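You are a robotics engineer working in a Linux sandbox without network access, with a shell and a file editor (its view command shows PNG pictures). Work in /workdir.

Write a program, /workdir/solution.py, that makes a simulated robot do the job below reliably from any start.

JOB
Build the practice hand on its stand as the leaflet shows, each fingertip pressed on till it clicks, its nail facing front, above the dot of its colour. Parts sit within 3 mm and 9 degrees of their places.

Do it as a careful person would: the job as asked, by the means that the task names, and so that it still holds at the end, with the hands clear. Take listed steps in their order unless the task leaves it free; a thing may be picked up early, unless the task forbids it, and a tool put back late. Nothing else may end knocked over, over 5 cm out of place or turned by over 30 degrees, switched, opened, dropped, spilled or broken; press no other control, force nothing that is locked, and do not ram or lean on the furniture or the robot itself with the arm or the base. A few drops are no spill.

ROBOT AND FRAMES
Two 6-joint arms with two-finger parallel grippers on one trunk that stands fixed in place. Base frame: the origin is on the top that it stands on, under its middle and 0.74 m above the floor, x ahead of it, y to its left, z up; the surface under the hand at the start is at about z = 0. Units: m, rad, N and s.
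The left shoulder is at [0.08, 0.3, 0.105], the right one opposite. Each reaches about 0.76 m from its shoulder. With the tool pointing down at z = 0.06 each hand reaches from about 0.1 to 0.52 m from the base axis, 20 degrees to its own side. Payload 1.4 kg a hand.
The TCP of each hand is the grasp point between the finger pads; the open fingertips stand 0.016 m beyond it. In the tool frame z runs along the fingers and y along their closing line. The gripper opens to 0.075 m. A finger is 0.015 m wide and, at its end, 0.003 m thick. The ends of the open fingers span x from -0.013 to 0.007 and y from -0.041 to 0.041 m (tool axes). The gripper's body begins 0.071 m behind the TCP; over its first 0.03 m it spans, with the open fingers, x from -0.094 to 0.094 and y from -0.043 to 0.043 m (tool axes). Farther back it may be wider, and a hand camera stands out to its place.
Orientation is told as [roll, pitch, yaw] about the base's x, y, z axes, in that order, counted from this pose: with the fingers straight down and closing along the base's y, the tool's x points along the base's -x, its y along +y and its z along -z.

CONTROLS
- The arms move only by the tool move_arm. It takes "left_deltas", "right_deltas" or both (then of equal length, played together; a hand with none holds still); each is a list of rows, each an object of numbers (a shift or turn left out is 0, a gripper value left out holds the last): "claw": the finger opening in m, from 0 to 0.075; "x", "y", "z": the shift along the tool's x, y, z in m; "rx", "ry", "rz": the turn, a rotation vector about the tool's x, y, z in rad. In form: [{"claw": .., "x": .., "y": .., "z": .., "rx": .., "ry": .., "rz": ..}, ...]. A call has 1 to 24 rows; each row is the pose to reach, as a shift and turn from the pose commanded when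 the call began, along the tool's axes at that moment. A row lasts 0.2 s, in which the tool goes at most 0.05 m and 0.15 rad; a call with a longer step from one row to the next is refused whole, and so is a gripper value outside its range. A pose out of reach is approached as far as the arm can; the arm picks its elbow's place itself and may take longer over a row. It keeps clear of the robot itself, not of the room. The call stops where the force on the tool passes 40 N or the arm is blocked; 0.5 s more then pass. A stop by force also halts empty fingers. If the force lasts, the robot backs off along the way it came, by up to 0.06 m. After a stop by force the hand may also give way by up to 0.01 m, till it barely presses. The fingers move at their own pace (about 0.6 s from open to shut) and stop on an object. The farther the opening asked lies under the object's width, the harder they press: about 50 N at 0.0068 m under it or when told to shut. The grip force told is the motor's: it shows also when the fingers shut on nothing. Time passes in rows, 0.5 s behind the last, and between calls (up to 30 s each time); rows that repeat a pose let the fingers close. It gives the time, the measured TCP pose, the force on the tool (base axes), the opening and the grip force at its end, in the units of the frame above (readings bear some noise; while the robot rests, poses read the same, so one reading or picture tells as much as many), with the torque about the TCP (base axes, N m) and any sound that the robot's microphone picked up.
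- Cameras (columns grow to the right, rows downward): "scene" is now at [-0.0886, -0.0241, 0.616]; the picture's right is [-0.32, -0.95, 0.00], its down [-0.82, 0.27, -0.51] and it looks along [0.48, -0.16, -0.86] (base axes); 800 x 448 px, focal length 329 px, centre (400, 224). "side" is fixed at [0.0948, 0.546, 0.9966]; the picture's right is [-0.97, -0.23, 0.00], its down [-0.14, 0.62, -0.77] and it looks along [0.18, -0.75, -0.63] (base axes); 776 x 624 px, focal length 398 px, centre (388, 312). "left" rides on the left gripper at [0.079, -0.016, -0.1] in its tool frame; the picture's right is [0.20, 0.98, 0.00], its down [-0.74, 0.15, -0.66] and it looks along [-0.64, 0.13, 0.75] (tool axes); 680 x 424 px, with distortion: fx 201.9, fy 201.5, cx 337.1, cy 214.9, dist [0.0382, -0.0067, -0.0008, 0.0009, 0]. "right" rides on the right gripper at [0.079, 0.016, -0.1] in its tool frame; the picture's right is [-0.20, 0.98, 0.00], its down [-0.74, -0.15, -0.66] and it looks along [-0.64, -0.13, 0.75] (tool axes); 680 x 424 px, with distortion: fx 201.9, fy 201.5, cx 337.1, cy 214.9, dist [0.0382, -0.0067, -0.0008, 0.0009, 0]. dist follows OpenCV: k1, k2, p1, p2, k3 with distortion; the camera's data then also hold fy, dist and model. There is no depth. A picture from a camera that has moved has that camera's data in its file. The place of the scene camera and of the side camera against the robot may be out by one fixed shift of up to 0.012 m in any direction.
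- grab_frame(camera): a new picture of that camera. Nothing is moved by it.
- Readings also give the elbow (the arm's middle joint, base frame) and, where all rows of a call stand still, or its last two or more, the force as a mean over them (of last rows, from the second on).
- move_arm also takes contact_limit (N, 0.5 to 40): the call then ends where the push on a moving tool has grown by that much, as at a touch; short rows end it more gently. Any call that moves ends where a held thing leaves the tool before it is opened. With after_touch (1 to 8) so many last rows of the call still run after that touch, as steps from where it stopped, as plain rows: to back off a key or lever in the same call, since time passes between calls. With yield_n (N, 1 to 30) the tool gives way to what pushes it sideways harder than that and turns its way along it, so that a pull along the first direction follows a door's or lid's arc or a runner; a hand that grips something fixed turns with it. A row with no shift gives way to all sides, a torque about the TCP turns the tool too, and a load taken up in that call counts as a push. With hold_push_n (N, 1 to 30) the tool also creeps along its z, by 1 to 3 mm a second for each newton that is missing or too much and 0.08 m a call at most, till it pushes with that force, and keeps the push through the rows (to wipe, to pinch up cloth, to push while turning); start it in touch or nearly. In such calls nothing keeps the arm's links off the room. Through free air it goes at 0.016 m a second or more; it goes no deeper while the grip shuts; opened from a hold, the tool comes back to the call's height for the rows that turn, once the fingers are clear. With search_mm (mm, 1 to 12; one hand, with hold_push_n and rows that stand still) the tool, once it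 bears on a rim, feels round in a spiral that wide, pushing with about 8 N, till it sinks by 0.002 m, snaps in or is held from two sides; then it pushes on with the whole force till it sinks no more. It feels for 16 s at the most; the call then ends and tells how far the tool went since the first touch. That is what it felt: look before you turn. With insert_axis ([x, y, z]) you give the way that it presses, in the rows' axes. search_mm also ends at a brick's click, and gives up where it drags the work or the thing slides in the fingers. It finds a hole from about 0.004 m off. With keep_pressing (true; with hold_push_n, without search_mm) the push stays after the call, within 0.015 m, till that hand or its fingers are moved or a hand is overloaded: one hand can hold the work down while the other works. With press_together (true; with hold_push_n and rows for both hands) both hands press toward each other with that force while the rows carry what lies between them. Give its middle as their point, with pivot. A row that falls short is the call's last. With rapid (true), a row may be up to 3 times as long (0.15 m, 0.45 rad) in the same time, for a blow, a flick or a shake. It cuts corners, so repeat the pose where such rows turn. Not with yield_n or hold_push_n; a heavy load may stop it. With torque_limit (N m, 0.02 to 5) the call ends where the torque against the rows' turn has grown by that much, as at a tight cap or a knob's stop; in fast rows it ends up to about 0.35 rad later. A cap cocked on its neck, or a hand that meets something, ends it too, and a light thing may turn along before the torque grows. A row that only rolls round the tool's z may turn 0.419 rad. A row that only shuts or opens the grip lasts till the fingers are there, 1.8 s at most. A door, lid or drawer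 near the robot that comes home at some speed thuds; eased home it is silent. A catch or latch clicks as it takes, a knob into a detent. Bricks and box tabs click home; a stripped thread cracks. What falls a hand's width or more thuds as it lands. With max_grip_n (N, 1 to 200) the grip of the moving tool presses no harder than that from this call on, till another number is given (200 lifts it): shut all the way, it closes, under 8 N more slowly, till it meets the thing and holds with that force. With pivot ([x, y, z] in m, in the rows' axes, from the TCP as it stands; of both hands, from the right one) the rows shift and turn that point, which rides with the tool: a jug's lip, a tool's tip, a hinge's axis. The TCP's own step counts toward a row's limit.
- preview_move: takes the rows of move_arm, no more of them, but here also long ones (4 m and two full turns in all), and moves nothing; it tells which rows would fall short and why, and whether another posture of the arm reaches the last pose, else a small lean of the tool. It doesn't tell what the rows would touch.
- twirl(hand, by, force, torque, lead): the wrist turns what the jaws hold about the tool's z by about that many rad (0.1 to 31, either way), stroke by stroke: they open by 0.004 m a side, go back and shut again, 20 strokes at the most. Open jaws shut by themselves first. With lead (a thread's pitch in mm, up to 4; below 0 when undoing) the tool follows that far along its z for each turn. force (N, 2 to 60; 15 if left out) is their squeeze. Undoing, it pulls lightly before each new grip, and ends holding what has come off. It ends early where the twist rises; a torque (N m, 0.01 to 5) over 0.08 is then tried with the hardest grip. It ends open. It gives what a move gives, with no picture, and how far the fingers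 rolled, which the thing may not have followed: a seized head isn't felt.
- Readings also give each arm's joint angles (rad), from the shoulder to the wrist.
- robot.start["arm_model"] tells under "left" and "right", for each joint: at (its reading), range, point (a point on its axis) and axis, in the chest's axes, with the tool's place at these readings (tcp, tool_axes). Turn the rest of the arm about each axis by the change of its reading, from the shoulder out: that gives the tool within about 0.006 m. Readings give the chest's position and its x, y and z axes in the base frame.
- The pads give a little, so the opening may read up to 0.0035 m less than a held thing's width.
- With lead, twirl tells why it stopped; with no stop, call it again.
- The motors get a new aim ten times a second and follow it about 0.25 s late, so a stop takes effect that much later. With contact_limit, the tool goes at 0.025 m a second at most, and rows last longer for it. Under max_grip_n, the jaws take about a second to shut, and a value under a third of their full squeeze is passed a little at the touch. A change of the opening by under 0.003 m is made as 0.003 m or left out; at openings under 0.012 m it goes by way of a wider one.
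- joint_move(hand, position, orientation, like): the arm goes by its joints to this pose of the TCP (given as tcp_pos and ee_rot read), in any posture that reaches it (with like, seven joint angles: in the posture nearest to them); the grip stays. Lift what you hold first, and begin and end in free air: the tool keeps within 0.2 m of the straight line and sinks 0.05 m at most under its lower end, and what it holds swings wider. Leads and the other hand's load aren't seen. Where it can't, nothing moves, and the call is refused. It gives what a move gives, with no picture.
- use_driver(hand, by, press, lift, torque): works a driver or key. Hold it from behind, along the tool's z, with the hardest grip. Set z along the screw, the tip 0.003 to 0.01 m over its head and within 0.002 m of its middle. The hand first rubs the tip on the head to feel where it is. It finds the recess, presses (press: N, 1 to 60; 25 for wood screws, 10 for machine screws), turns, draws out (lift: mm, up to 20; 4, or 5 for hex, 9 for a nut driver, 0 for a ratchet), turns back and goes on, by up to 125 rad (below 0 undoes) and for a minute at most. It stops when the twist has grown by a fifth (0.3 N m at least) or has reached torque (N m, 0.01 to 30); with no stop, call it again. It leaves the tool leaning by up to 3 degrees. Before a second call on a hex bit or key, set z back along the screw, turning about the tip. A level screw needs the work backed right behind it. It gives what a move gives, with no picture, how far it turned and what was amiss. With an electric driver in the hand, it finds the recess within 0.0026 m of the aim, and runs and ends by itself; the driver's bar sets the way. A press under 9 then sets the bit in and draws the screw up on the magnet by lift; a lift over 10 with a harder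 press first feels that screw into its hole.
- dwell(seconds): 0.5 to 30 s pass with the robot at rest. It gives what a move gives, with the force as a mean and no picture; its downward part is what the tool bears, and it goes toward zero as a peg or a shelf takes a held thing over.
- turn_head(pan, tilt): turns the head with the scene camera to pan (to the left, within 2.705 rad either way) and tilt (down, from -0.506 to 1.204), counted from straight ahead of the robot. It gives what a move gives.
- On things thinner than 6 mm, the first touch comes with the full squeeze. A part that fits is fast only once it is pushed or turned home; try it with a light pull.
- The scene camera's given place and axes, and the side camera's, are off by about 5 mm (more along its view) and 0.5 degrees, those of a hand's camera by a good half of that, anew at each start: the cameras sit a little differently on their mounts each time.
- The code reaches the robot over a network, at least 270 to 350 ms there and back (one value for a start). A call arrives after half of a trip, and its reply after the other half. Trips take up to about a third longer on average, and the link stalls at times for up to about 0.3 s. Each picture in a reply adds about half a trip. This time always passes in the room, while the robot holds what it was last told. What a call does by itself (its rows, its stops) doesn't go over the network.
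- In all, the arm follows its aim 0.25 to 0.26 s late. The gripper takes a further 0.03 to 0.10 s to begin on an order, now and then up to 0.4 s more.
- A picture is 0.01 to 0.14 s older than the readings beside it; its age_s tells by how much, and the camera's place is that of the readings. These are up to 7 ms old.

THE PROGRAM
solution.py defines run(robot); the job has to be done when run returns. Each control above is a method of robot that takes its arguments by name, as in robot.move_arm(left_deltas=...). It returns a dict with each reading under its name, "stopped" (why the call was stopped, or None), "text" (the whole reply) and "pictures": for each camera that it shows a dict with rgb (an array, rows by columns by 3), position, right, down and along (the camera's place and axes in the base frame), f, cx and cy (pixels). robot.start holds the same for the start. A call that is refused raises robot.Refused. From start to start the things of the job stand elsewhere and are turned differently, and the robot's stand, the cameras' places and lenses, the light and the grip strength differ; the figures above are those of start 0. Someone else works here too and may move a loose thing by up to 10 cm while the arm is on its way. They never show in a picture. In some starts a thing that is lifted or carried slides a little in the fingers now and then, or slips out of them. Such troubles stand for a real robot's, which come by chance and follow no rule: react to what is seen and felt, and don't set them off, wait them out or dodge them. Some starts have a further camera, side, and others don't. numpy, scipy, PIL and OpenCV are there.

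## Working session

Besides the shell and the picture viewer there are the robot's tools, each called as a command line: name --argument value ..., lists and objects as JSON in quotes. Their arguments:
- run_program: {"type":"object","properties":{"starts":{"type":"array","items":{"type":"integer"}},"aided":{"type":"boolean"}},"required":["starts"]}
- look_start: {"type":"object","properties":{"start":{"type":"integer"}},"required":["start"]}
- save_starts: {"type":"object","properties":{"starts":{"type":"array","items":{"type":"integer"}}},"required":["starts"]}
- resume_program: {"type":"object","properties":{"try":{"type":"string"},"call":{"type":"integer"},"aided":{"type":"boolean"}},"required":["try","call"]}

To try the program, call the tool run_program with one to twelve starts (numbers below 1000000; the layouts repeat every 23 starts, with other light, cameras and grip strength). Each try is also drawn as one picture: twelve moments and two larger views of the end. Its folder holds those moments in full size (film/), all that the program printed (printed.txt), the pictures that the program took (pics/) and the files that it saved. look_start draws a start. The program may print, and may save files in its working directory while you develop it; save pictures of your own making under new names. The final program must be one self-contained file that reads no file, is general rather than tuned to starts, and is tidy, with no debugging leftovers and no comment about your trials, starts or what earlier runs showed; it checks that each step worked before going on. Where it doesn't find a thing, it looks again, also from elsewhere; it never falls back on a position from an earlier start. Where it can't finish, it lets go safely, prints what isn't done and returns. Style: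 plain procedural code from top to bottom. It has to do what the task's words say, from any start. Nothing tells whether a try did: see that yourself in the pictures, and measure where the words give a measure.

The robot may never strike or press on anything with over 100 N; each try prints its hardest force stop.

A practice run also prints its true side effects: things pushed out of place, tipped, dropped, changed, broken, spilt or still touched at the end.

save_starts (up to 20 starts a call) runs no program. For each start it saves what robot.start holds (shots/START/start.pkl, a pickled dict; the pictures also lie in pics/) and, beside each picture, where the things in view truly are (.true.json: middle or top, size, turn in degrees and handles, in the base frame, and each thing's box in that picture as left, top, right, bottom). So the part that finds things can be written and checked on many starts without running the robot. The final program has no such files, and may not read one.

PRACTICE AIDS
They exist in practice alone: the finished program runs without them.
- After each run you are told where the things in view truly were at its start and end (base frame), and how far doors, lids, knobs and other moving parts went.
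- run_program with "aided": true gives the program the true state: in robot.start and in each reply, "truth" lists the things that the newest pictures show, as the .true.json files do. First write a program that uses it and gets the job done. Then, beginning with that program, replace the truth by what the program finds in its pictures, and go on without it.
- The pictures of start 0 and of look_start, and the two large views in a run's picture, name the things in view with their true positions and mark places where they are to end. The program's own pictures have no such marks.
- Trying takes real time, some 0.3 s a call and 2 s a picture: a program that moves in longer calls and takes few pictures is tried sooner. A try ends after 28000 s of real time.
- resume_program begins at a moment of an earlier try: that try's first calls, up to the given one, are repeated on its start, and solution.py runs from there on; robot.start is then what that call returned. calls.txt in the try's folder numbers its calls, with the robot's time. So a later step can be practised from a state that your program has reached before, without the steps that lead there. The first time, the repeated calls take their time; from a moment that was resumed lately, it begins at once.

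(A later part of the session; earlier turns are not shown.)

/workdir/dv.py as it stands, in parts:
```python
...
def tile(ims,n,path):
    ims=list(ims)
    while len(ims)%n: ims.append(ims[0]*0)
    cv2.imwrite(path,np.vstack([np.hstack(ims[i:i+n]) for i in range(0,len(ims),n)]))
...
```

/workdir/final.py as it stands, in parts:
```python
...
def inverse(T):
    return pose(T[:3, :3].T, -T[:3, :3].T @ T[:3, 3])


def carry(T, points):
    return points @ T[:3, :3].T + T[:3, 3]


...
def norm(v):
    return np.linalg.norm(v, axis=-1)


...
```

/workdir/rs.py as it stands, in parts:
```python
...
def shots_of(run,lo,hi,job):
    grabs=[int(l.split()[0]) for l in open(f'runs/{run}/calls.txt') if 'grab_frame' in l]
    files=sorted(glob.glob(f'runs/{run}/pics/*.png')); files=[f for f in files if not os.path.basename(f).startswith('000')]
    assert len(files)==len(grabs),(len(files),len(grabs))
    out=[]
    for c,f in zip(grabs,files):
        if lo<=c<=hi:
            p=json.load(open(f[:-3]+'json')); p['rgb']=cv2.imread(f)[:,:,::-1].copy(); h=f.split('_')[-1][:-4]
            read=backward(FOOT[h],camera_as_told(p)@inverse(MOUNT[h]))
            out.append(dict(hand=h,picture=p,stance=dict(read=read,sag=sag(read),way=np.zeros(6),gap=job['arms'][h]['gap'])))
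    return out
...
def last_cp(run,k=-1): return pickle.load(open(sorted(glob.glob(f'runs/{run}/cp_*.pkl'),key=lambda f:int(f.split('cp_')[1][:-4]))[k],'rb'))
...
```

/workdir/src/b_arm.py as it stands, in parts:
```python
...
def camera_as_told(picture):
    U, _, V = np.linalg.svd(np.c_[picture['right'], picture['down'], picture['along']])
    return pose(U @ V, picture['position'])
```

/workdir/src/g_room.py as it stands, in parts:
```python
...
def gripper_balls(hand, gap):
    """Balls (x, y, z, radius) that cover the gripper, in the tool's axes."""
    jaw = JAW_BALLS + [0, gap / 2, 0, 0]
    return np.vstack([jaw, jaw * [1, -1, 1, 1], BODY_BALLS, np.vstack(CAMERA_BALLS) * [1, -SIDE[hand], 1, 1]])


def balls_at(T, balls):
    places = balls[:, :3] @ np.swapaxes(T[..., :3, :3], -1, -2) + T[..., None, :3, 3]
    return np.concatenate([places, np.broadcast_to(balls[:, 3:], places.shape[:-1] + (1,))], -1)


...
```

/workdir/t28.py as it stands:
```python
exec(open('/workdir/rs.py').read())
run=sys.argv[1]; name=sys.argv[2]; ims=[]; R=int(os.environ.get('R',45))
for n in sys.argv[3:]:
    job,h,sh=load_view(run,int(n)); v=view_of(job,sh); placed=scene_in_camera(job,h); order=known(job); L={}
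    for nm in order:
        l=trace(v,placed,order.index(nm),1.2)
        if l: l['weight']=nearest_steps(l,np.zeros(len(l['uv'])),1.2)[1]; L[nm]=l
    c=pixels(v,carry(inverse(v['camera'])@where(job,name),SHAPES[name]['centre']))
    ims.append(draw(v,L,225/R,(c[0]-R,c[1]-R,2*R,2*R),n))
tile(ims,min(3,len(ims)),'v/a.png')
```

```bash
cd /workdir && export OMP_NUM_THREADS=1 OPENBLAS_NUM_THREADS=1 && cat > t44.py <<'E'
exec(open('/workdir/rs.py').read())
for d in sorted(glob.glob('runs/04[14]_*')+glob.glob('runs/03[6-8]_*')):
    out={}
    if not os.path.exists(d+'/log.txt'): continue
    for l in open(d+'/log.txt'):
        w=l.split()
        if w and w[0]=='look' and w[2] in('land','grasp') and os.path.exists(d+'/views/%03d.pkl'%int(w[1])):
            r=pickle.load(open(d+'/views/%03d.pkl'%int(w[1]),'rb')); a=r['state']['arms'][r['hand']]
            if a['read'][2]<.95 and a['holds']: k=(w[2],a['holds']); out[k]=min(out.get(k,9),a['read'][2])
    if out: print(d[5:],' '.join('%s %s %.2f;'%(*k,v) for k,v in out.items()))
E
python3 t44.py; awk '/^PLAN palm/{c++} c>=2&&c<=3' runs/044_start12/log.txt | cut -c1-170 | head -60
```

```text
038_start10 grasp wrist 0.77; land yellow tip 0.90;
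038_start12 grasp wrist 0.93;
038_start13 land palm 0.50;
038_start16 grasp wrist 0.87;
044_start12 grasp wrist 0.92;
044_start20 land palm 0.57;
044_start21 land teal tip 0.86;
044_start22 land red tip 0.50;
044_start5 land teal tip 0.59;
PLAN palm L t20 p-0 wlie > R t-60 p100 SEAT 14.2 cpu 41 call 132
  look 22 grasp? sta 62 finr 85 pal 76 lonf 53 rinf 66 lite 49 redi 65 pint 45 
  look 23 grasp? sta 63 finr 86 pal 76 lonf 54 rinf 59 lite 51 redi 70 
    trim 1 0.4 -0.3 -0.7 3.5 -2.2 3.6
  look 24 grasp sta 59 finr 84 pal 69 lonf 39 rinf 61 lite 53 redi 72 
    trim 1 0.3 0.1 -0.5 5.6 5.5 -3.5
  look 25 grasp sta 66 finr 88 wri 53 pal 64 rinf 53 lite 54 | -0.1 0.6 0.1 13.8 -0.8 5.9
   grasped F -1 1 -0 gap 28.1 of 28.5
  look 26 lift? sta 66 finr 88 wri 63 pal 68 rinf 59 lite 38 | 0.1 0.0 0.1 1.5 -2.3 -1.1
  look 27 carry_over? leae 39 sta 58 wri 84 pal 48 | -0.3 -0.0 0.1 0.6 2.8 -3.2 ERR 0.1 1.0 -0.3 tilt 90/90 yaw -0
  look 28 carry_over? leae 41 sta 60 wri 89 pal 53 | -0.1 0.0 0.0 0.7 0.1 -1.3 ERR 0.3 1.0 -0.4 tilt 90/90 yaw -0
   search palm False
  look 29 land leae 37 sta 61 wri 90 pal 50 | -0.1 0.0 0.0 0.2 0.4 -0.3 ERR 0.7 0.7 0.3 tilt 90/90 yaw -0
    trim 4 0.7 1.7 -7.8 41.5 4.5 1.3
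  look 30 land leae 32 sta 64 palh 78 wri 76 pal 53 | -0.1 -0.1 0.1 -0.1 -0.3 -0.9 ERR 0.9 0.9 0.1 tilt 91/91 yaw -0
    trim 4 -0.3 1.7 -8.0 20.7 2.1 -2.2
   land 0.0 0.0 : -0.3 1.2 -0.8 0.7 -0.8 -2.4 F 0 -1 0 gap 28.1
  look 31 let_go? leae 37 sta 43 wri 71 pal 53 
RESULT palm wlie False -335.2 11.8 -349.3 12.6 466.9 -7.2 cpu 44 call 169
PLAN palm R t-60 p100 SEAT 10.2 cpu 46 call 169
  look 32 grasp? leae 40 sta 84 palh 97 pal 70 
  look 33 grasp? leae 40 sta 97 palh 98 pal 78 
    trim 1 -0.8 0.1 -0.4 -9.6 9.8 0.6
  look 34 grasp leae 36 palh 98 pal 76 
    trim 2 0.1 -0.4 -0.7 2.2 -2.5 -1.8
  look 35 grasp leae 36 palh 97 pal 72 | 0.8 0.5 0.0 3.1 -18.3 -5.8 ERR 0.1 0.0 0.0 tilt 92/92 yaw -0
   grasped F -3 -1 0 gap 55.7 of 55.0
  look 36 lift? leae 35 pal 23 | 0.2 -0.5 0.4 -18.3 10.3 2.1 ERR 1.3 -1.4 0.9 tilt 91/92 yaw -2
   search palm True
  look 37 lift? leae 34 pal 74 | -0.1 -0.1 0.0 -1.9 1.4 2.1 ERR 0.5 -0.7 0.0 tilt 93/92 yaw -0
  look 38 carry_over? leae 26 sta 93 wri 98 pal 70 | -0.1 -0.1 0.1 0.6 1.0 -0.0 ERR 1.0 0.3 -0.3 tilt 1/1 yaw 0
  look 39 carry_over? leae 29 sta 94 wri 98 pal 71 | -0.0 -0.0 0.0 -0.1 0.1 0.3 ERR 1.0 0.3 -0.3 tilt 1/1 yaw 0
  look 40 land leae 38 sta 86 wri 80 pal 66 | -0.0 -0.0 0.0 -0.1 0.2 0.0 ERR 1.4 -0.1 -0.7 tilt 1/1 yaw -0
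    trim 4 -0.5 0.8 -2.7 22.2 9.5 -9.3
  look 41 land leae 37 sta 83 wri 81 pal 68 | -0.0 0.0 0.0 0.3 0.1 0.0 ERR 0.9 0.5 -0.8 tilt 2/2 yaw 0
    trim 4 -0.2 0.4 -1.0 24.4 3.5 -11.8
   land 0.0 -0.0 : -0.8 0.3 -3.1 19.2 11.8 -11.9 F 0 -1 -2 gap 53.9
   push 11.9 2N : -1.0 -1.2 17.3 -20.4 13.4 -7.1 F -2 0 6 gap 53.9
   push wiggle 1.5 : -1.3 -2.2 17.6 -33.6 10.2 -3.9 F -1 -1 7 gap 53.9
   push 12.6 2N : -0.9 -1.8 17.3 -32.5 9.6 0.6 F -1 2 7 gap 53.9
   push wiggle 2.5 : -1.1 -2.3 17.1 -40.8 10.7 2.7 F 0 6 6 gap 53.9
   push 12.1 2N : -0.9 -2.3 16.8 -40.8 10.6 3.0 F -1 3 6 gap 53.9
   push wiggle 3.5 : -1.1 -2.3 17.1 -45.4 15.0 8.1 F -0 0 6 gap 53.8
   push 12.1 2N : -1.0 -2.0 16.5 -46.6 14.6 12.7 F -0 5 6 gap 53.8
   push wiggle 5 : -1.7 -3.0 16.3 -59.9 30.5 23.3 F -1 4 5 gap 53.8
   push 11.3 2N : -1.7 -2.8 15.3 -63.5 32.7 26.5 F -0 7 5 gap 53.8
  look 42 land leae 30 sta 87 wri 75 pal 72 | -0.0 -0.1 0.1 3.2 0.8 1.0 ERR 1.6 0.2 -0.7 tilt 2/2 yaw -1
    trim 4 0.2 0.1 -0.9 3.3 -0.9 -6.1
  look 43 land leae 33 sta 83 wri 80 pal 70 | -0.0 0.0 0.0 0.4 -0.0 0.1 ERR 0.8 0.3 -0.5 tilt 2/2 yaw -0
    trim 4 -0.1 0.3 -0.7 17.4 3.8 0.2
   land 0.0 -0.0 : 0.4 0.7 -2.5 15.0 11.2 -0.3 F 0 1 -1 gap 53.8
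   push 12.5 2N : -0.0 -0.8 17.7 -20.2 12.8 5.1 F -1 2 7 gap 53.8
   push wiggle 1.5 : -0.4 -2.1 17.6 -35.5 18.7 14.1 F -1 0 6 gap 53.8
   push 12.6 2N : -0.5 -2.3 17.0 -43.1 18.0 18.5 F 1 5 6 gap 53.8
   push wiggle 2.5 : -1.0 -2.4 16.8 -53.4 26.9 25.9 F 1 4 5 gap 53.8
   push 11.8 2N : -1.0 -2.6 16.3 -62.1 23.2 31.9 F 1 6 6 gap 53.8
   push wiggle 3.5 : -0.9 -2.8 16.4 -67.7 28.0 40.5 F 2 6 6 gap 53.8
   push 11.4 2N : -1.0 -2.9 15.7 -69.5 26.5 45.0 F 2 8 6 gap 53.7
   push wiggle 5 : -0.9 -3.1 16.4 -72.7 24.5 51.8 F 1 5 5 gap 53.7
   push 11.4 2N : -1.0 -2.9 15.9 -70.1 23.4 54.3 F 1 8 6 gap 53.7
```

View /workdir/runs/044_start5/film.png

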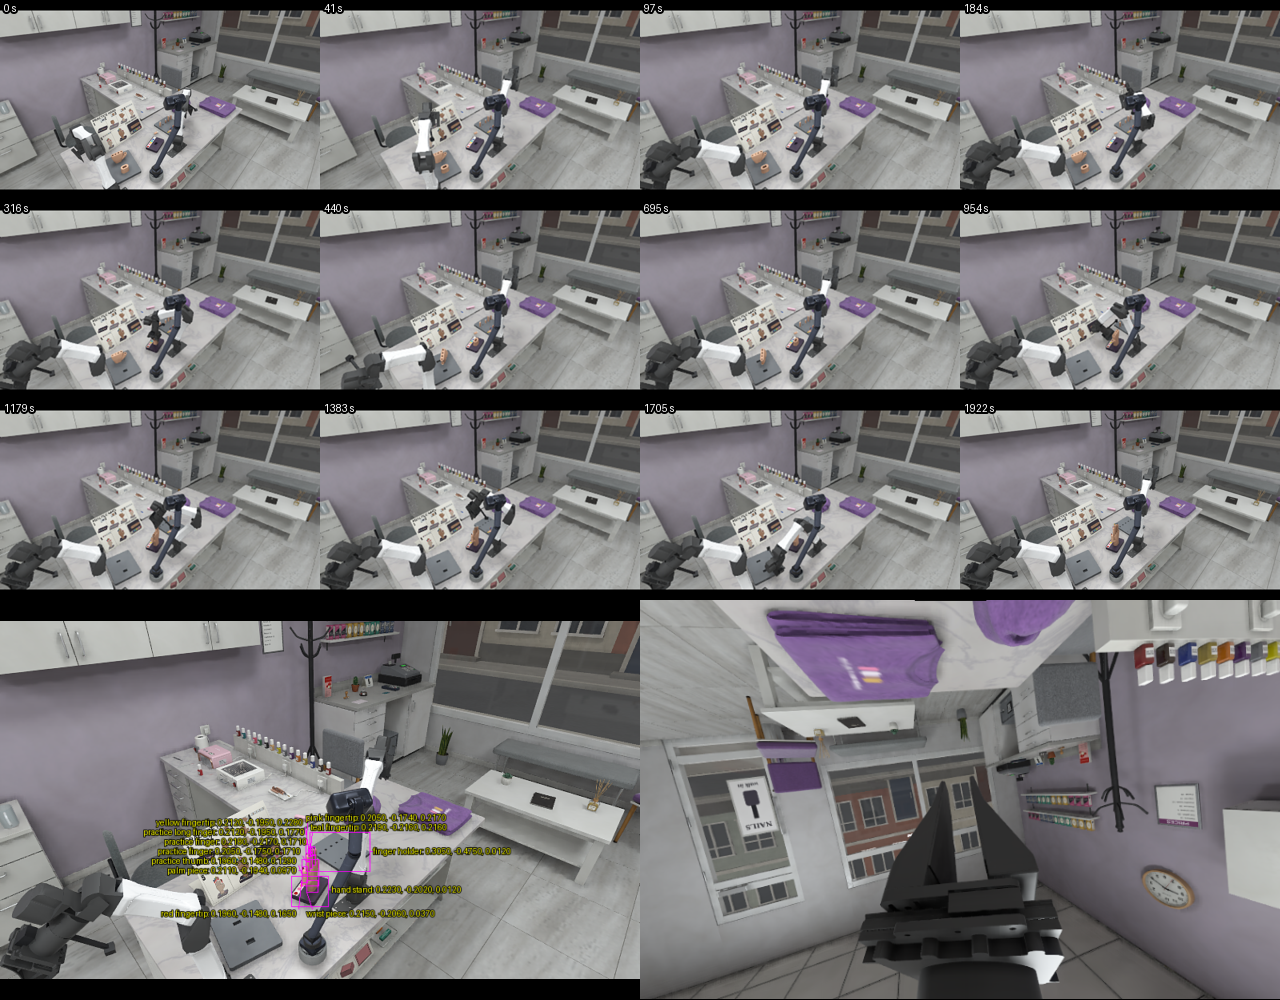

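```bash
cd /workdir && export OMP_NUM_THREADS=1 OPENBLAS_NUM_THREADS=1 && R=130 python3 t28.py 044_start5 'palm' 17 18 20 23 25 28; sed -n 133,142p runs/044_start5/calls.txt; for n in 17 18; do python3 - <<E
import pickle
r=pickle.load(open('runs/044_start5/views/0$n.pkl','rb')); print(r['state']['arms']['right']['gap'])
E
done
```

```text
133 358.7 s move_arm
134 359.9 s move_arm
135 360.1 s grab_frame
136 364.2 s move_arm
137 364.5 s grab_frame
138 366.5 s move_arm
139 372.1 s move_arm
140 376.5 s move_arm
141 376.8 s grab_frame
142 377.4 s grab_frame
0.0315
0.0288
```

View /workdir/v/a.png

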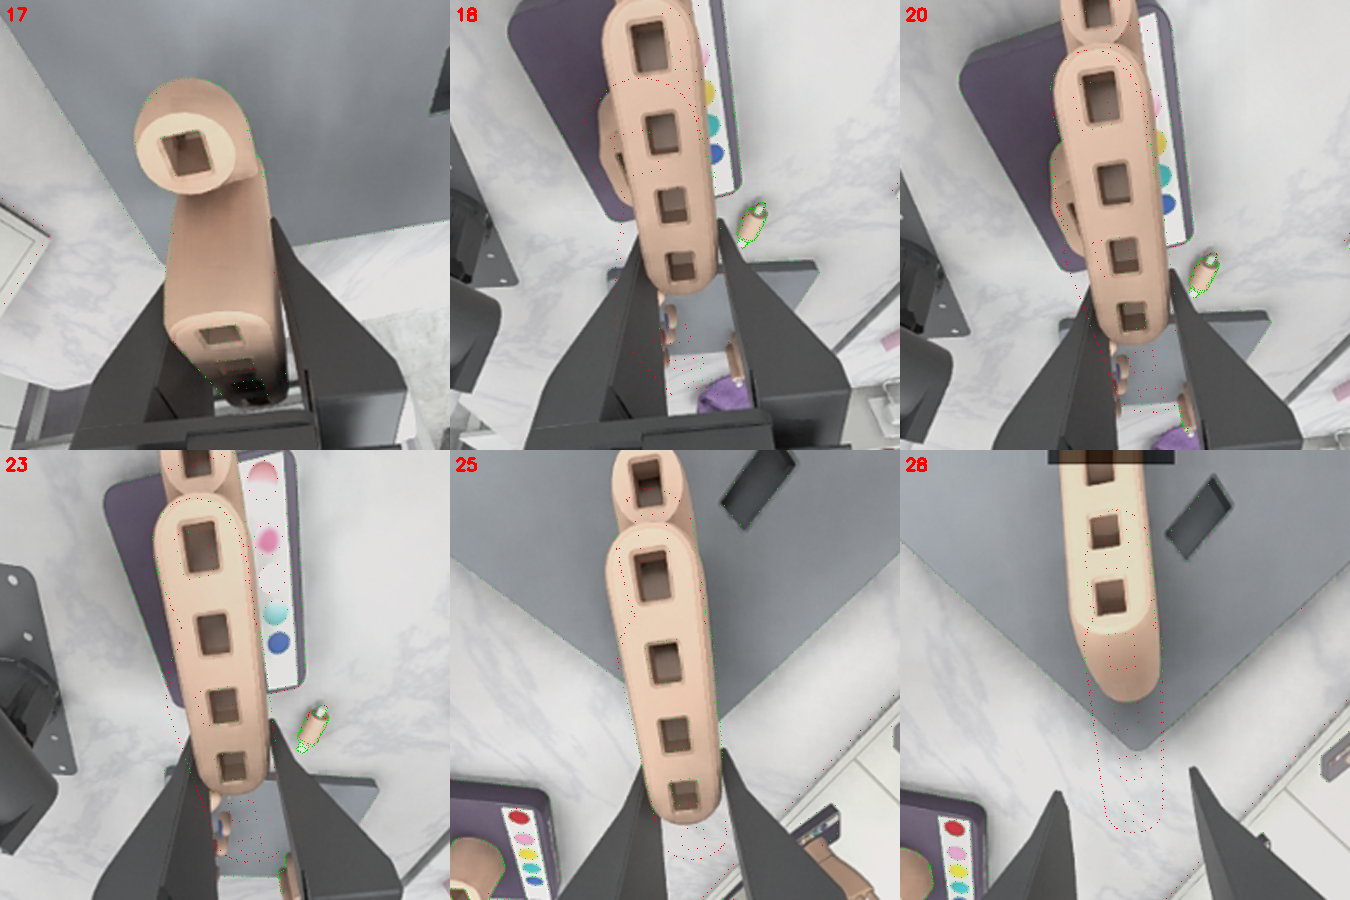

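```bash
cd /workdir && export OMP_NUM_THREADS=1 OPENBLAS_NUM_THREADS=1 && cat > t45.py <<'E'
exec(open('/workdir/rs.py').read())
run='044_start5'; job,_=last_cp(run)
grabs=[int(l.split()[0]) for l in open(f'runs/{run}/calls.txt') if 'grab_frame' in l]
sh=shots_of(run,0,9999,job); ims=[]; P=np.array([.66,-.445,.02])
for c,s in zip(grabs,sh):
    p=s['picture']; C=camera_as_told(p); x=carry(inverse(C),P); u,v=p['cx']+p['f']*x[0]/x[2],p['cy']+p['f']*x[1]/x[2]
    b=balls_at(C@inverse(MOUNT[s['hand']]),gripper_balls(s['hand'],s['stance']['gap'])); low=b[(b[:,2]-b[:,3]).argmin()]
    if 224<c<=252: print(c,s['hand'],'lowest',low,'nearest %.3f'%(norm(b[:,:3]-P)-b[:,3]).min())
    if x[2]>0 and 30<u<650 and 20<v<260 and norm(x)<.52 and s['hand']=='right' and c<420:
        R=int(.13/x[2]*200); im=cv2.resize(cv2.getRectSubPix(np.ascontiguousarray(p['rgb'][:,:,::-1]),(2*R,2*R),(float(u),float(v))),(240,240)); cv2.putText(im,str(c),(3,18),0,.6,(0,0,255),2); ims.append(im)
print(len(ims)); tile(ims[:18],6,'v/a.png')
E
python3 t45.py
```

```text
228 right lowest [ 0.652 -0.506  0.036  0.   ] nearest 0.054
233 right lowest [ 0.649 -0.423  0.1    0.   ] nearest 0.084
237 right lowest [ 0.693 -0.503  0.054  0.   ] nearest 0.071
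239 right lowest [ 0.672 -0.496  0.055  0.   ] nearest 0.059
242 right lowest [ 0.618 -0.482  0.055  0.   ] nearest 0.062
246 right lowest [ 0.503 -0.372  0.095  0.012] nearest 0.103
249 right lowest [ 0.581 -0.507  0.053  0.   ] nearest 0.097
251 right lowest [ 0.606 -0.461  0.059  0.   ] nearest 0.063
14
```

View /workdir/v/a.png

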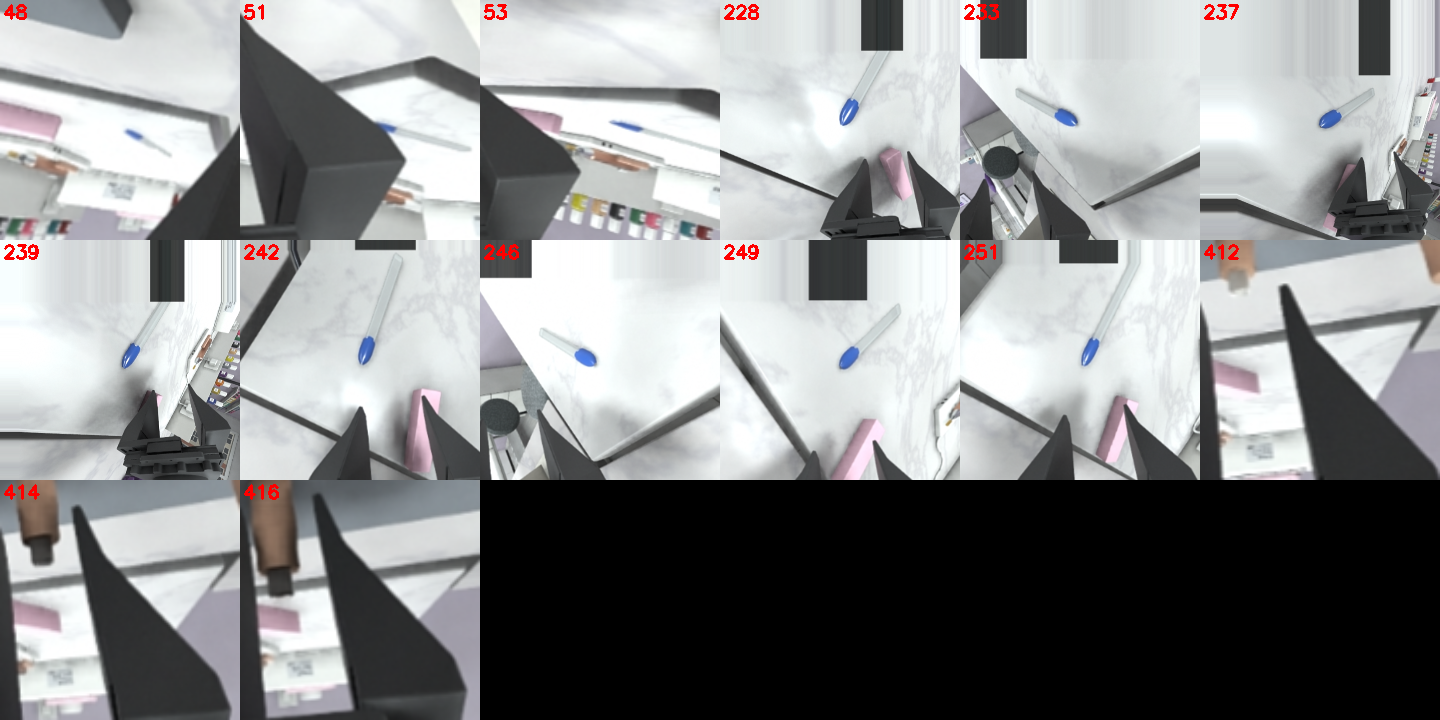

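```bash
cd /workdir && awk '/^PLAN palm/{c++} c==5' runs/044_start12/log.txt | cut -c1-150 | grep -v "trim" | head -44; for s in 8 20 15 18 21; do python3 lg.py 44 $s | cut -c1-900; done
```

```text
PLAN palm R t90 p-0 SEAT 3.2 cpu 64 call 347
  look 58 grasp? sta 85 wri 74 pal 64 
  look 59 grasp? sta 85 wri 62 pal 78 
  look 60 grasp sta 81 wri 71 pal 65 
  look 61 grasp sta 78 wri 76 pal 62 | 0.1 0.5 -0.1 0.4 2.6 3.3 ERR 0.3 0.2 0.1 tilt 92/92 yaw 1
   grasped F -0 -0 0 gap 23.7 of 27.5
  look 62 lift? sta 82 wri 77 pal 67 | -0.1 0.0 -0.0 -0.9 1.7 2.3 ERR 0.2 0.2 -0.4 tilt 93/93 yaw 1
  look 63 carry_over? pal 64 | -0.0 -0.1 -0.0 -1.6 0.9 2.8 ERR -0.5 0.3 1.7 tilt 2/2 yaw 0
  look 64 carry_over? pal 62 | -0.0 -0.0 -0.0 -0.8 0.6 1.3 ERR -0.5 0.4 1.6 tilt 2/2 yaw 0
  look 65 land pal 51 | -0.2 -0.1 0.0 -0.3 2.3 -1.7 ERR 25.1 0.1 0.6 tilt 5/5 yaw -1
  look 66 land pal 52 | -0.2 -0.0 0.0 -0.1 2.2 -0.8 ERR 28.7 -1.1 0.6 tilt 4/4 yaw -3
   land -0.0 0.0 : -9.0 7.0 -5.9 29.1 33.9 12.3 F 1 -0 -1 gap 23.7
  look 67 land pal 66 | -1.0 -0.0 0.0 -0.7 13.6 -0.2 ERR 29.1 -0.6 0.4 tilt 4/4 yaw -2
  look 68 land pal 67 | -0.0 -0.0 0.0 -0.1 0.2 -0.4 ERR 30.4 -0.6 0.2 tilt 4/4 yaw -2
   land -0.0 0.0 : -9.3 5.4 -4.8 19.6 40.6 -0.8 F -1 -0 -1 gap 23.7
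  look 69 land pal 65 | -0.1 0.1 -0.0 1.4 2.3 -0.0 ERR 30.2 0.0 0.9 tilt 4/3 yaw -3
  look 70 land pal 63 | -0.0 -0.0 0.0 -0.6 0.4 0.4 ERR 31.7 0.4 0.5 tilt 4/3 yaw -2
   land 1.3 0.6 : -8.0 6.1 -6.1 25.0 38.2 5.6 F -0 -1 -1 gap 23.7
  look 71 land pal 67 | -0.1 0.0 -0.0 -0.1 1.5 -0.7 ERR 32.4 -0.2 0.3 tilt 3/3 yaw -2
  look 72 land pal 61 | 0.2 -0.0 0.0 -0.7 -2.1 1.0 ERR 32.9 0.2 0.2 tilt 3/2 yaw -2
   land -1.3 -0.6 : -7.7 3.5 -3.5 11.8 30.4 -1.0 F -1 -1 -0 gap 23.7
  look 73 carry_over? pal 55 | 0.2 -0.0 -0.0 -0.7 -2.8 1.8 ERR 30.8 2.5 0.8 tilt 0/0 yaw -2
  look 74 carry_over? pal 60 | 0.0 0.0 0.0 -0.6 -0.4 0.8 ERR 30.4 1.7 0.8 tilt 0/0 yaw -2
  look 75 land pal 60 | 0.1 -0.0 0.0 -0.4 -1.0 -0.0 ERR 32.1 -1.5 0.3 tilt 2/2 yaw -2
  look 76 land pal 66 | -0.0 0.0 -0.0 0.2 0.6 0.0 ERR 33.1 -0.2 0.6 tilt 3/3 yaw -3
   land 2.6 1.1 : -6.5 2.5 -5.5 17.8 32.8 -3.8 F -2 0 1 gap 23.7
  look 77 land pal 62 | -0.5 0.1 -0.1 0.4 7.0 -0.1 ERR 33.7 -1.1 0.5 tilt 2/1 yaw -2
  look 78 land pal 63 | -0.0 0.0 -0.0 -0.0 0.6 0.4 ERR 33.4 -0.8 0.4 tilt 2/1 yaw -3
   land -2.5 -1.2 : -7.0 2.3 -6.6 13.9 44.3 -7.3 F 2 -1 -5 gap 23.7
  look 79 land pal 63 | 0.6 -0.1 0.1 -1.6 -8.7 0.7 ERR 33.2 0.7 1.2 tilt 3/2 yaw -2
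  look 80 land pal 57 | -0.0 -0.0 -0.0 0.5 0.3 -1.4 ERR 33.7 0.6 0.6 tilt 2/1 yaw -2
   land -0.5 1.0 : -5.7 3.7 -6.3 12.1 34.6 4.8 F -1 -1 -3 gap 23.7
  look 81 land pal 62 | 0.3 -0.1 0.0 -0.4 -3.9 -0.9 ERR 33.6 0.6 -0.0 tilt 2/2 yaw -2
  look 82 land pal 59 | -0.1 -0.0 -0.0 -0.4 0.9 -0.3 ERR 33.6 0.2 0.3 tilt 2/1 yaw -2
   land 0.5 -1.0 : -5.2 2.0 -5.6 11.6 29.4 -3.3 F 0 -1 -3 gap 23.7
  look 83 carry_over? pal 62 | -0.4 0.1 -0.1 0.7 5.4 1.1 ERR 32.8 0.9 0.7 tilt 1/1 yaw -3
  look 84 carry_over? pal 62 | 0.0 0.0 -0.0 -0.5 0.1 1.4 ERR 32.8 1.1 0.7 tilt 1/1 yaw -2
  look 85 land pal 62 | 0.1 -0.0 0.0 -0.4 -1.9 -0.8 ERR 34.0 -0.6 1.1 tilt 2/2 yaw -2
  look 86 land pal 61 | 0.0 -0.0 0.0 -0.7 -0.8 0.2 ERR 34.2 -0.8 0.9 tilt 2/2 yaw -3
   land -0.0 0.0 : -5.3 2.7 -3.4 30.1 26.8 49.0 F -1 -1 -3 gap 23.7
  look 87 land pal 64 | -0.2 0.0 -0.1 0.4 2.9 0.3 ERR 34.2 -1.0 0.8 tilt 2/1 yaw -2
  look 88 land pal 60 | 0.1 -0.1 0.0 -0.7 -2.0 -0.7 ERR 34.7 1.0 0.7 tilt 2/2 yaw -2
   land -0.0 0.0 : -5.3 2.2 -4.0 -3.5 31.8 -56.2 F -0 -1 -3 gap 23.7
  look 89 land pal 60 | 0.0 0.1 0.0 1.0 -0.6 1.8 ERR 34.3 0.2 0.3 tilt 2/2 yaw -2
## 044_start8 miss[wrist, palm, thumb]; ID palm 4/92; ID wrist 4/8; ID thumb 4/0; wrist R t15 p180 0.5; palm R t-90 p90 wlie > L t50 p180 8.8; palm L t50 p180 1.7; thumb R t10 p-0 1.5; little R t20 p-90 0.9; ring R t30 p-165 1.7; index R t25 p-90 0.7; long R t30 p30 2.2; red L t40 p180 2.5 W2 e4.4/5.0 snap 23N(5,0); blue R t20 p-90 2.4 e5.7/5.8 snap 14N(0,1); teal R t20 p-90 2.6 e5.5/5.6 snap 18.5N(0,1); pink R t20 p-90 2.4 e5.4/5.4 snap 14N(0,-0); yellow R t-5 p-90 Nup > R t25 p-90 5.8; yellow R t25 p-90 2.8 W1 e5.9/6.2 snap 21.5N(0,1); miss[]; BUILT
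   END cpu 98 call 596
## 044_start20 miss[palm, thumb]; ID thumb 4/0; ID palm 4/49; wrist R t35 p180 0.7 L2; palm R t-55 p100 wlie > R t-80 p90 wlie > L t70 p180 21.4; palm R t-80 p90 wlie > L t60 p180 9.0; palm L t60 p180 2.9; thumb R t-5 p15 1.8; little R t15 p-90 1.1 L2; ring R t25 p-120 1.8; index R t25 p-90 0.7; long R t35 p30 2.4; red R t40 p-90 3.3 e4.4/6.5 snap 20N(2,0); blue R t20 p-90 2.3 L2 e5.8/5.7 snap 18.5N(-0,1); teal R t25 p-90 3.0 L2 e5.2/5.8 snap 14N(0,1); pink R t25 p-90 2.8 e5.6/5.7 snap 17N(1,2); yellow R t30 p-90 2.5 e5.5/5.5 snap 12.5N(-0,1); miss[]; BUILT
   END cpu 86 call 609
## 044_start15 miss[wrist, thumb]; ID thumb 4/0; ID wrist 4/7; wrist R t45 p90 Nup > R t25 p-0 4.8; wrist R t25 p-0 0.6 W1; palm R t30 p180 Nup > R t-45 p-95 18.1; palm R t45 p180 Nup > R t-0 p-0 9.1; palm R t-0 p-0 1.8; thumb R t20 p-0 1.0; little R t20 p-90 1.1; ring R t25 p180 1.1; index R t25 p-0 0.7; long R t35 p-0 1.0 L2; red R t15 p-0 1.7 L2 e4.7/5.5 snap 20N(1,-0); blue R t25 p15 5.5 e5.9/6.0 snap 23N(-2,0); teal R t40 p-0 2.6 e5.3/5.0 snap 15.5N(-0,-2); pink R t35 p-0 2.4 e4.4/4.6 snap 12.5N(-0,-1); yellow R t5 p-90 Nup > R t40 p-0 6.3; yellow R t40 p-0 3.3 e5.3/5.3 snap 15.5N(-1,-1); miss[]; BUILT
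   END cpu 90 call 654
## 044_start18 miss[thumb, red tip]; ID thumb 4/0; ID red tip 4/88; wrist R t55 p180 1.2; palm R t50 p180 Nup > R t15 p-0 8.7; palm R t15 p-0 0.8; thumb R t25 p-0 0.9; little R t30 p-0 0.8; ring R t20 p-0 0.7; index R t30 p-0 0.7; long R t30 p-0 0.9; red L t100 p-90 6.2 e5.1/6.1 18.5N(4,0)
   ! call 369 move_arm stopped in row 3 (left hand): the arm was blocked (hand on something outside); the commanded pose is now the measured one ['stopped in row 3 (left hand): the arm was blocked (hand 
   TROUBLE RuntimeError('the move was stopped (stopped in row 3 (left hand): the arm was blocked (hand on something outside); the commanded pose is now the measured one)') work:105>build:81>move_part:82>move_part:68>press:89>press:212>push:159>bear:131>send:60 cp
   miss[]; miss[]; red R t25 p-0 2.4 e4.1/3.8 snap 27.5N(-1,-0); blue R t20 p-0 1.6 e5.8/5.9 snap 17N(-1,-0); teal R t25 p-0 1.9 e4.9/5.0 snap 14N(1,-0); pink R t30 p-0 2.1 L3 e5.8/5.7 snap 18.5N(-1,0); yellow R t30 p-0 2.2 e5.0/5.1 snap 21.5N(-1,0); miss[]; BUILT
   END cpu 92 call 658
## 044_start21 miss[thumb]; ID thumb 4/0; wrist R t30 p180 0.6 L4; palm R t40 p180 0.7; thumb R t-40 p-150 6.1 L2; little R t30 p-0 0.8; ring R t25 p-0 1.0; index R t25 p-0 0.7; long R t30 p-0 1.0; red R t15 p180 2.1 e4.6/6.0 snap 14N(2,1); blue R t20 p180 2.0 e5.3/5.3 snap 17N(1,-1); teal L t55 p90 4.4 e5.9/6.2 snap 26N(0,-1); pink L t5 p90 Nup > R t30 p180 5.2; pink R t30 p180 2.2 L2 e5.6/5.3 snap 17N(1,-0); yellow R t35 p180 3.0 e5.5/5.6 snap 17N(0,-1); miss[]; BUILT
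   END cpu 87 call 593
```

```bash
cd /workdir; wc -l src/*; cat src/a_math.py src/b_arm.py
```

```text
    83 src/a_math.py
    92 src/b_arm.py
   162 src/c_sight.py
    37 src/d_view.py
   136 src/e_shapes.py
   340 src/f_track.py
   151 src/g_room.py
   139 src/h_move.py
   104 src/i_plan.py
   183 src/i_regrip.py
    40 src/j_find.py
   178 src/j_plates.py
   167 src/j_spots.py
   259 src/k_hands.py
   118 src/m_run.py
  2189 total
"""Build the practice hand on its stand."""
from copy import deepcopy
from itertools import product

import cv2
import numpy as np
from scipy import ndimage
from scipy.spatial import ConvexHull
from scipy.spatial.transform import Rotation

MM = 0.001
DEG = np.pi / 180
EX, EY, EZ = np.eye(3)


# ---------------------------------------------------------------- poses

def turn(v):
    return cv2.Rodrigues(np.array(v, float))[0]


def turn_vector(R):
    return Rotation.from_matrix(R).as_rotvec()


def pose(R=None, p=(0, 0, 0)):
    T = np.eye(4)
    if R is not None:
        T[:3, :3] = R
    T[:3, 3] = p
    return T


def shift(x, y, z):
    return pose(p=(x, y, z))


def spin(axis, angle):
    return pose(turn(axis * angle))


def inverse(T):
    return pose(T[:3, :3].T, -T[:3, :3].T @ T[:3, 3])


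def carry(T, points):
    return points @ T[:3, :3].T + T[:3, 3]


def nudged(T, d):
    """T shifted by d[:3] and turned by d[3:], both in its own axes."""
    return T @ pose(turn(d[3:]), d[:3])


def offset(A, B):
    """The nudge that takes pose A to pose B."""
    D = inverse(A) @ B
    return np.r_[D[:3, 3], turn_vector(D[:3, :3])]


def swing(A, B):
    """The matrix that turns a small nudge of pose A into that of pose B, which rides on A."""
    D = inverse(B) @ A
    R = D[:3, :3]
    return np.block([[R, np.cross(np.eye(3), D[:3, 3]) @ R], [np.zeros((3, 3)), R]])


def moved(T, v):
    return pose(T[:3, :3], T[:3, 3] + v)


def doubt(place, angle, tilt=None, height=None):
    """Standard deviations of a pose, from millimetres and degrees."""
    tilt, height = angle if tilt is None else tilt, place if height is None else height
    return np.array([place * MM, place * MM, height * MM, tilt * DEG, tilt * DEG, angle * DEG])


def norm(v):
    return np.linalg.norm(v, axis=-1)


def unit(v):
    return v / np.maximum(norm(v), 1e-12)[..., None]


# ---------------------------------------------------------------- the arms' geometry

HANDS = ('left', 'right')
SIDE = {'left': 1, 'right': -1}
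OTHER = {'left': 'right', 'right': 'left'}
POINTING_DOWN = np.diag([-1.0, 1, -1])
AXES = (2, 1, 1, 1, 0, 2)
LINKS = np.array([[0, 0, 0.105], [0.02, 0, 0], [0, 0, 0.264], [-0.06, 0, 0.245], [0, 0, 0.0739], [0, 0, 0]])
TCP = shift(0.044, 0, 0.1665)
LOWEST = np.array([-2.58, -1.536, 0.5, -1.536, -1.536, -2.059])
HIGHEST = np.array([2.58, 2.059, 3.054, 1.536, 1.536, 2.059])
MASSES = ((1, [0, 0, 0.13], 1.0), (2, [-0.05, 0, 0.13], 0.9), (3, [0, 0, 0.06], 0.45), (4, [0.04, 0, 0], 0.4), (5, [0, 0, 0.06], 0.8))
FLEX = np.array([0, 0.74, 0.59, 3.8, 10.2, 0]) * 0.001
DROOP = np.array([0, 0.6, 0.4, 1.9, 1.7, 0]) * 0.001
BACKLASH = np.array([2.7, 1.1, 0.1, 0.2, 0.9, 0.3]) * 0.001
STIFFNESS = np.array([80.0, 80, 80, 10, 10, 10])
FOOT = {hand: shift(0.06, 0.3 * SIDE[hand], 0) for hand in HANDS}
PARKED = {hand: np.array([1.2 * SIDE[hand], 0.1, 0.8, 1.3, 0, 0]) for hand in HANDS}
FOOT_LEAN = np.array([5.4, 0.5, -1.5, -1.3, -16.6, 0]) * 0.001
MOUNT = {hand: spin(EZ, (-90 - 11.7 * SIDE[hand]) * DEG) @ spin(EX, 41.06 * DEG) @ spin(EZ, np.pi) for hand in HANDS}
MOUNT = {hand: moved(MOUNT[hand], [0.079, -0.0163 * SIDE[hand], -0.1003]) for hand in HANDS}


def link_frames(foot, q):
    """Poses of the six links, and last of the tool, for joint angles q (..., 6)."""
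    frames = [foot]
    for k, axis in enumerate(AXES):
        a, b = (axis + 1) % 3, (axis + 2) % 3
        step = np.tile(shift(*LINKS[k]), q.shape[:-1] + (1, 1))
        step[..., a, a] = step[..., b, b] = np.cos(q[..., k])
        step[..., b, a], step[..., a, b] = np.sin(q[..., k]), -np.sin(q[..., k])
        frames.append(frames[-1] @ step)
    return frames[1:] + [frames[-1] @ TCP]


def forward(foot, q):
    return link_frames(foot, q)[-1]


def backward(foot, T):
    """Joint angles for the tool poses T (..., 4, 4); nan where they are out of reach."""
    T = inverse(foot) @ T @ inverse(TCP)
    x, y, z = np.moveaxis(T[..., :3, 3], -1, 0)
    swivel = np.arctan2(y, x)
    c, s = np.cos(swivel)[..., None], np.sin(swivel)[..., None]
    out, aside = c * T[..., 0, :3] + s * T[..., 1, :3], c * T[..., 1, :3] - s * T[..., 0, :3]
    pitch = np.arctan2(out[..., 2], T[..., 2, 2]) % (2 * np.pi)
    x = np.hypot(x, y) - LINKS[1, 0] - LINKS[4, 2] * np.sin(pitch)
    z = z - LINKS[0, 2] - LINKS[4, 2] * np.cos(pitch)
    upper, lower = norm(LINKS[2]), norm(LINKS[3])
    bend = (x * x + z * z - upper ** 2 - lower ** 2) / (2 * upper * lower)
    bend = np.arccos(np.where(abs(bend) < 1, bend, np.nan))
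    shoulder = np.arctan2(x, z) - np.arctan2(lower * np.sin(bend), upper + lower * np.cos(bend))
    elbow = bend - np.arctan2(LINKS[3, 0], LINKS[3, 2])
    return np.stack([swivel, shoulder, elbow, pitch - shoulder - elbow, -np.arcsin(aside[..., 2].clip(-1, 1)),
                     np.arctan2(aside[..., 0], aside[..., 1])], -1)


def joint_slopes(foot, q, T):
    """The nudge of pose T, which rides on the tool, for a turn of each joint."""
    return np.array([swing(F, T)[:, 3 + axis] for F, axis in zip(link_frames(foot, q), AXES)]).T


def torques(frames, place, force):
    """The torque about each joint of a force at a place."""
    joints = np.stack([F[..., :3, 3] for F in frames[:6]], -2)
    axes = np.stack([F[..., :3, axis] for F, axis in zip(frames, AXES)], -2)
    return (np.cross(place[..., None, :] - joints, force) * axes).sum(-1)


def loads(q):
    """The torque of the arm's weight about each joint."""
    frames = link_frames(np.eye(4), q)
    return sum(torques(frames, frames[k][..., :3, :3] @ middle + frames[k][..., :3, 3], -9.81 * mass * EZ) * (np.arange(6) <= k)
               for k, middle, mass in MASSES)


def sag(q, effort=0.0):
    """How far the links hang off what their motors read, under their weight and the torques of a push."""
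    load = loads(q) - effort
    return FLEX * load + DROOP * np.tanh(load / 0.1)


def read_tool(reading, hand):
    return pose(Rotation.from_euler('xyz', reading[hand + '_ee_rot']).as_matrix() @ POINTING_DOWN, reading[hand + '_tcp_pos'])


def camera_as_told(picture):
    U, _, V = np.linalg.svd(np.c_[picture['right'], picture['down'], picture['along']])
    return pose(U @ V, picture['position'])
```

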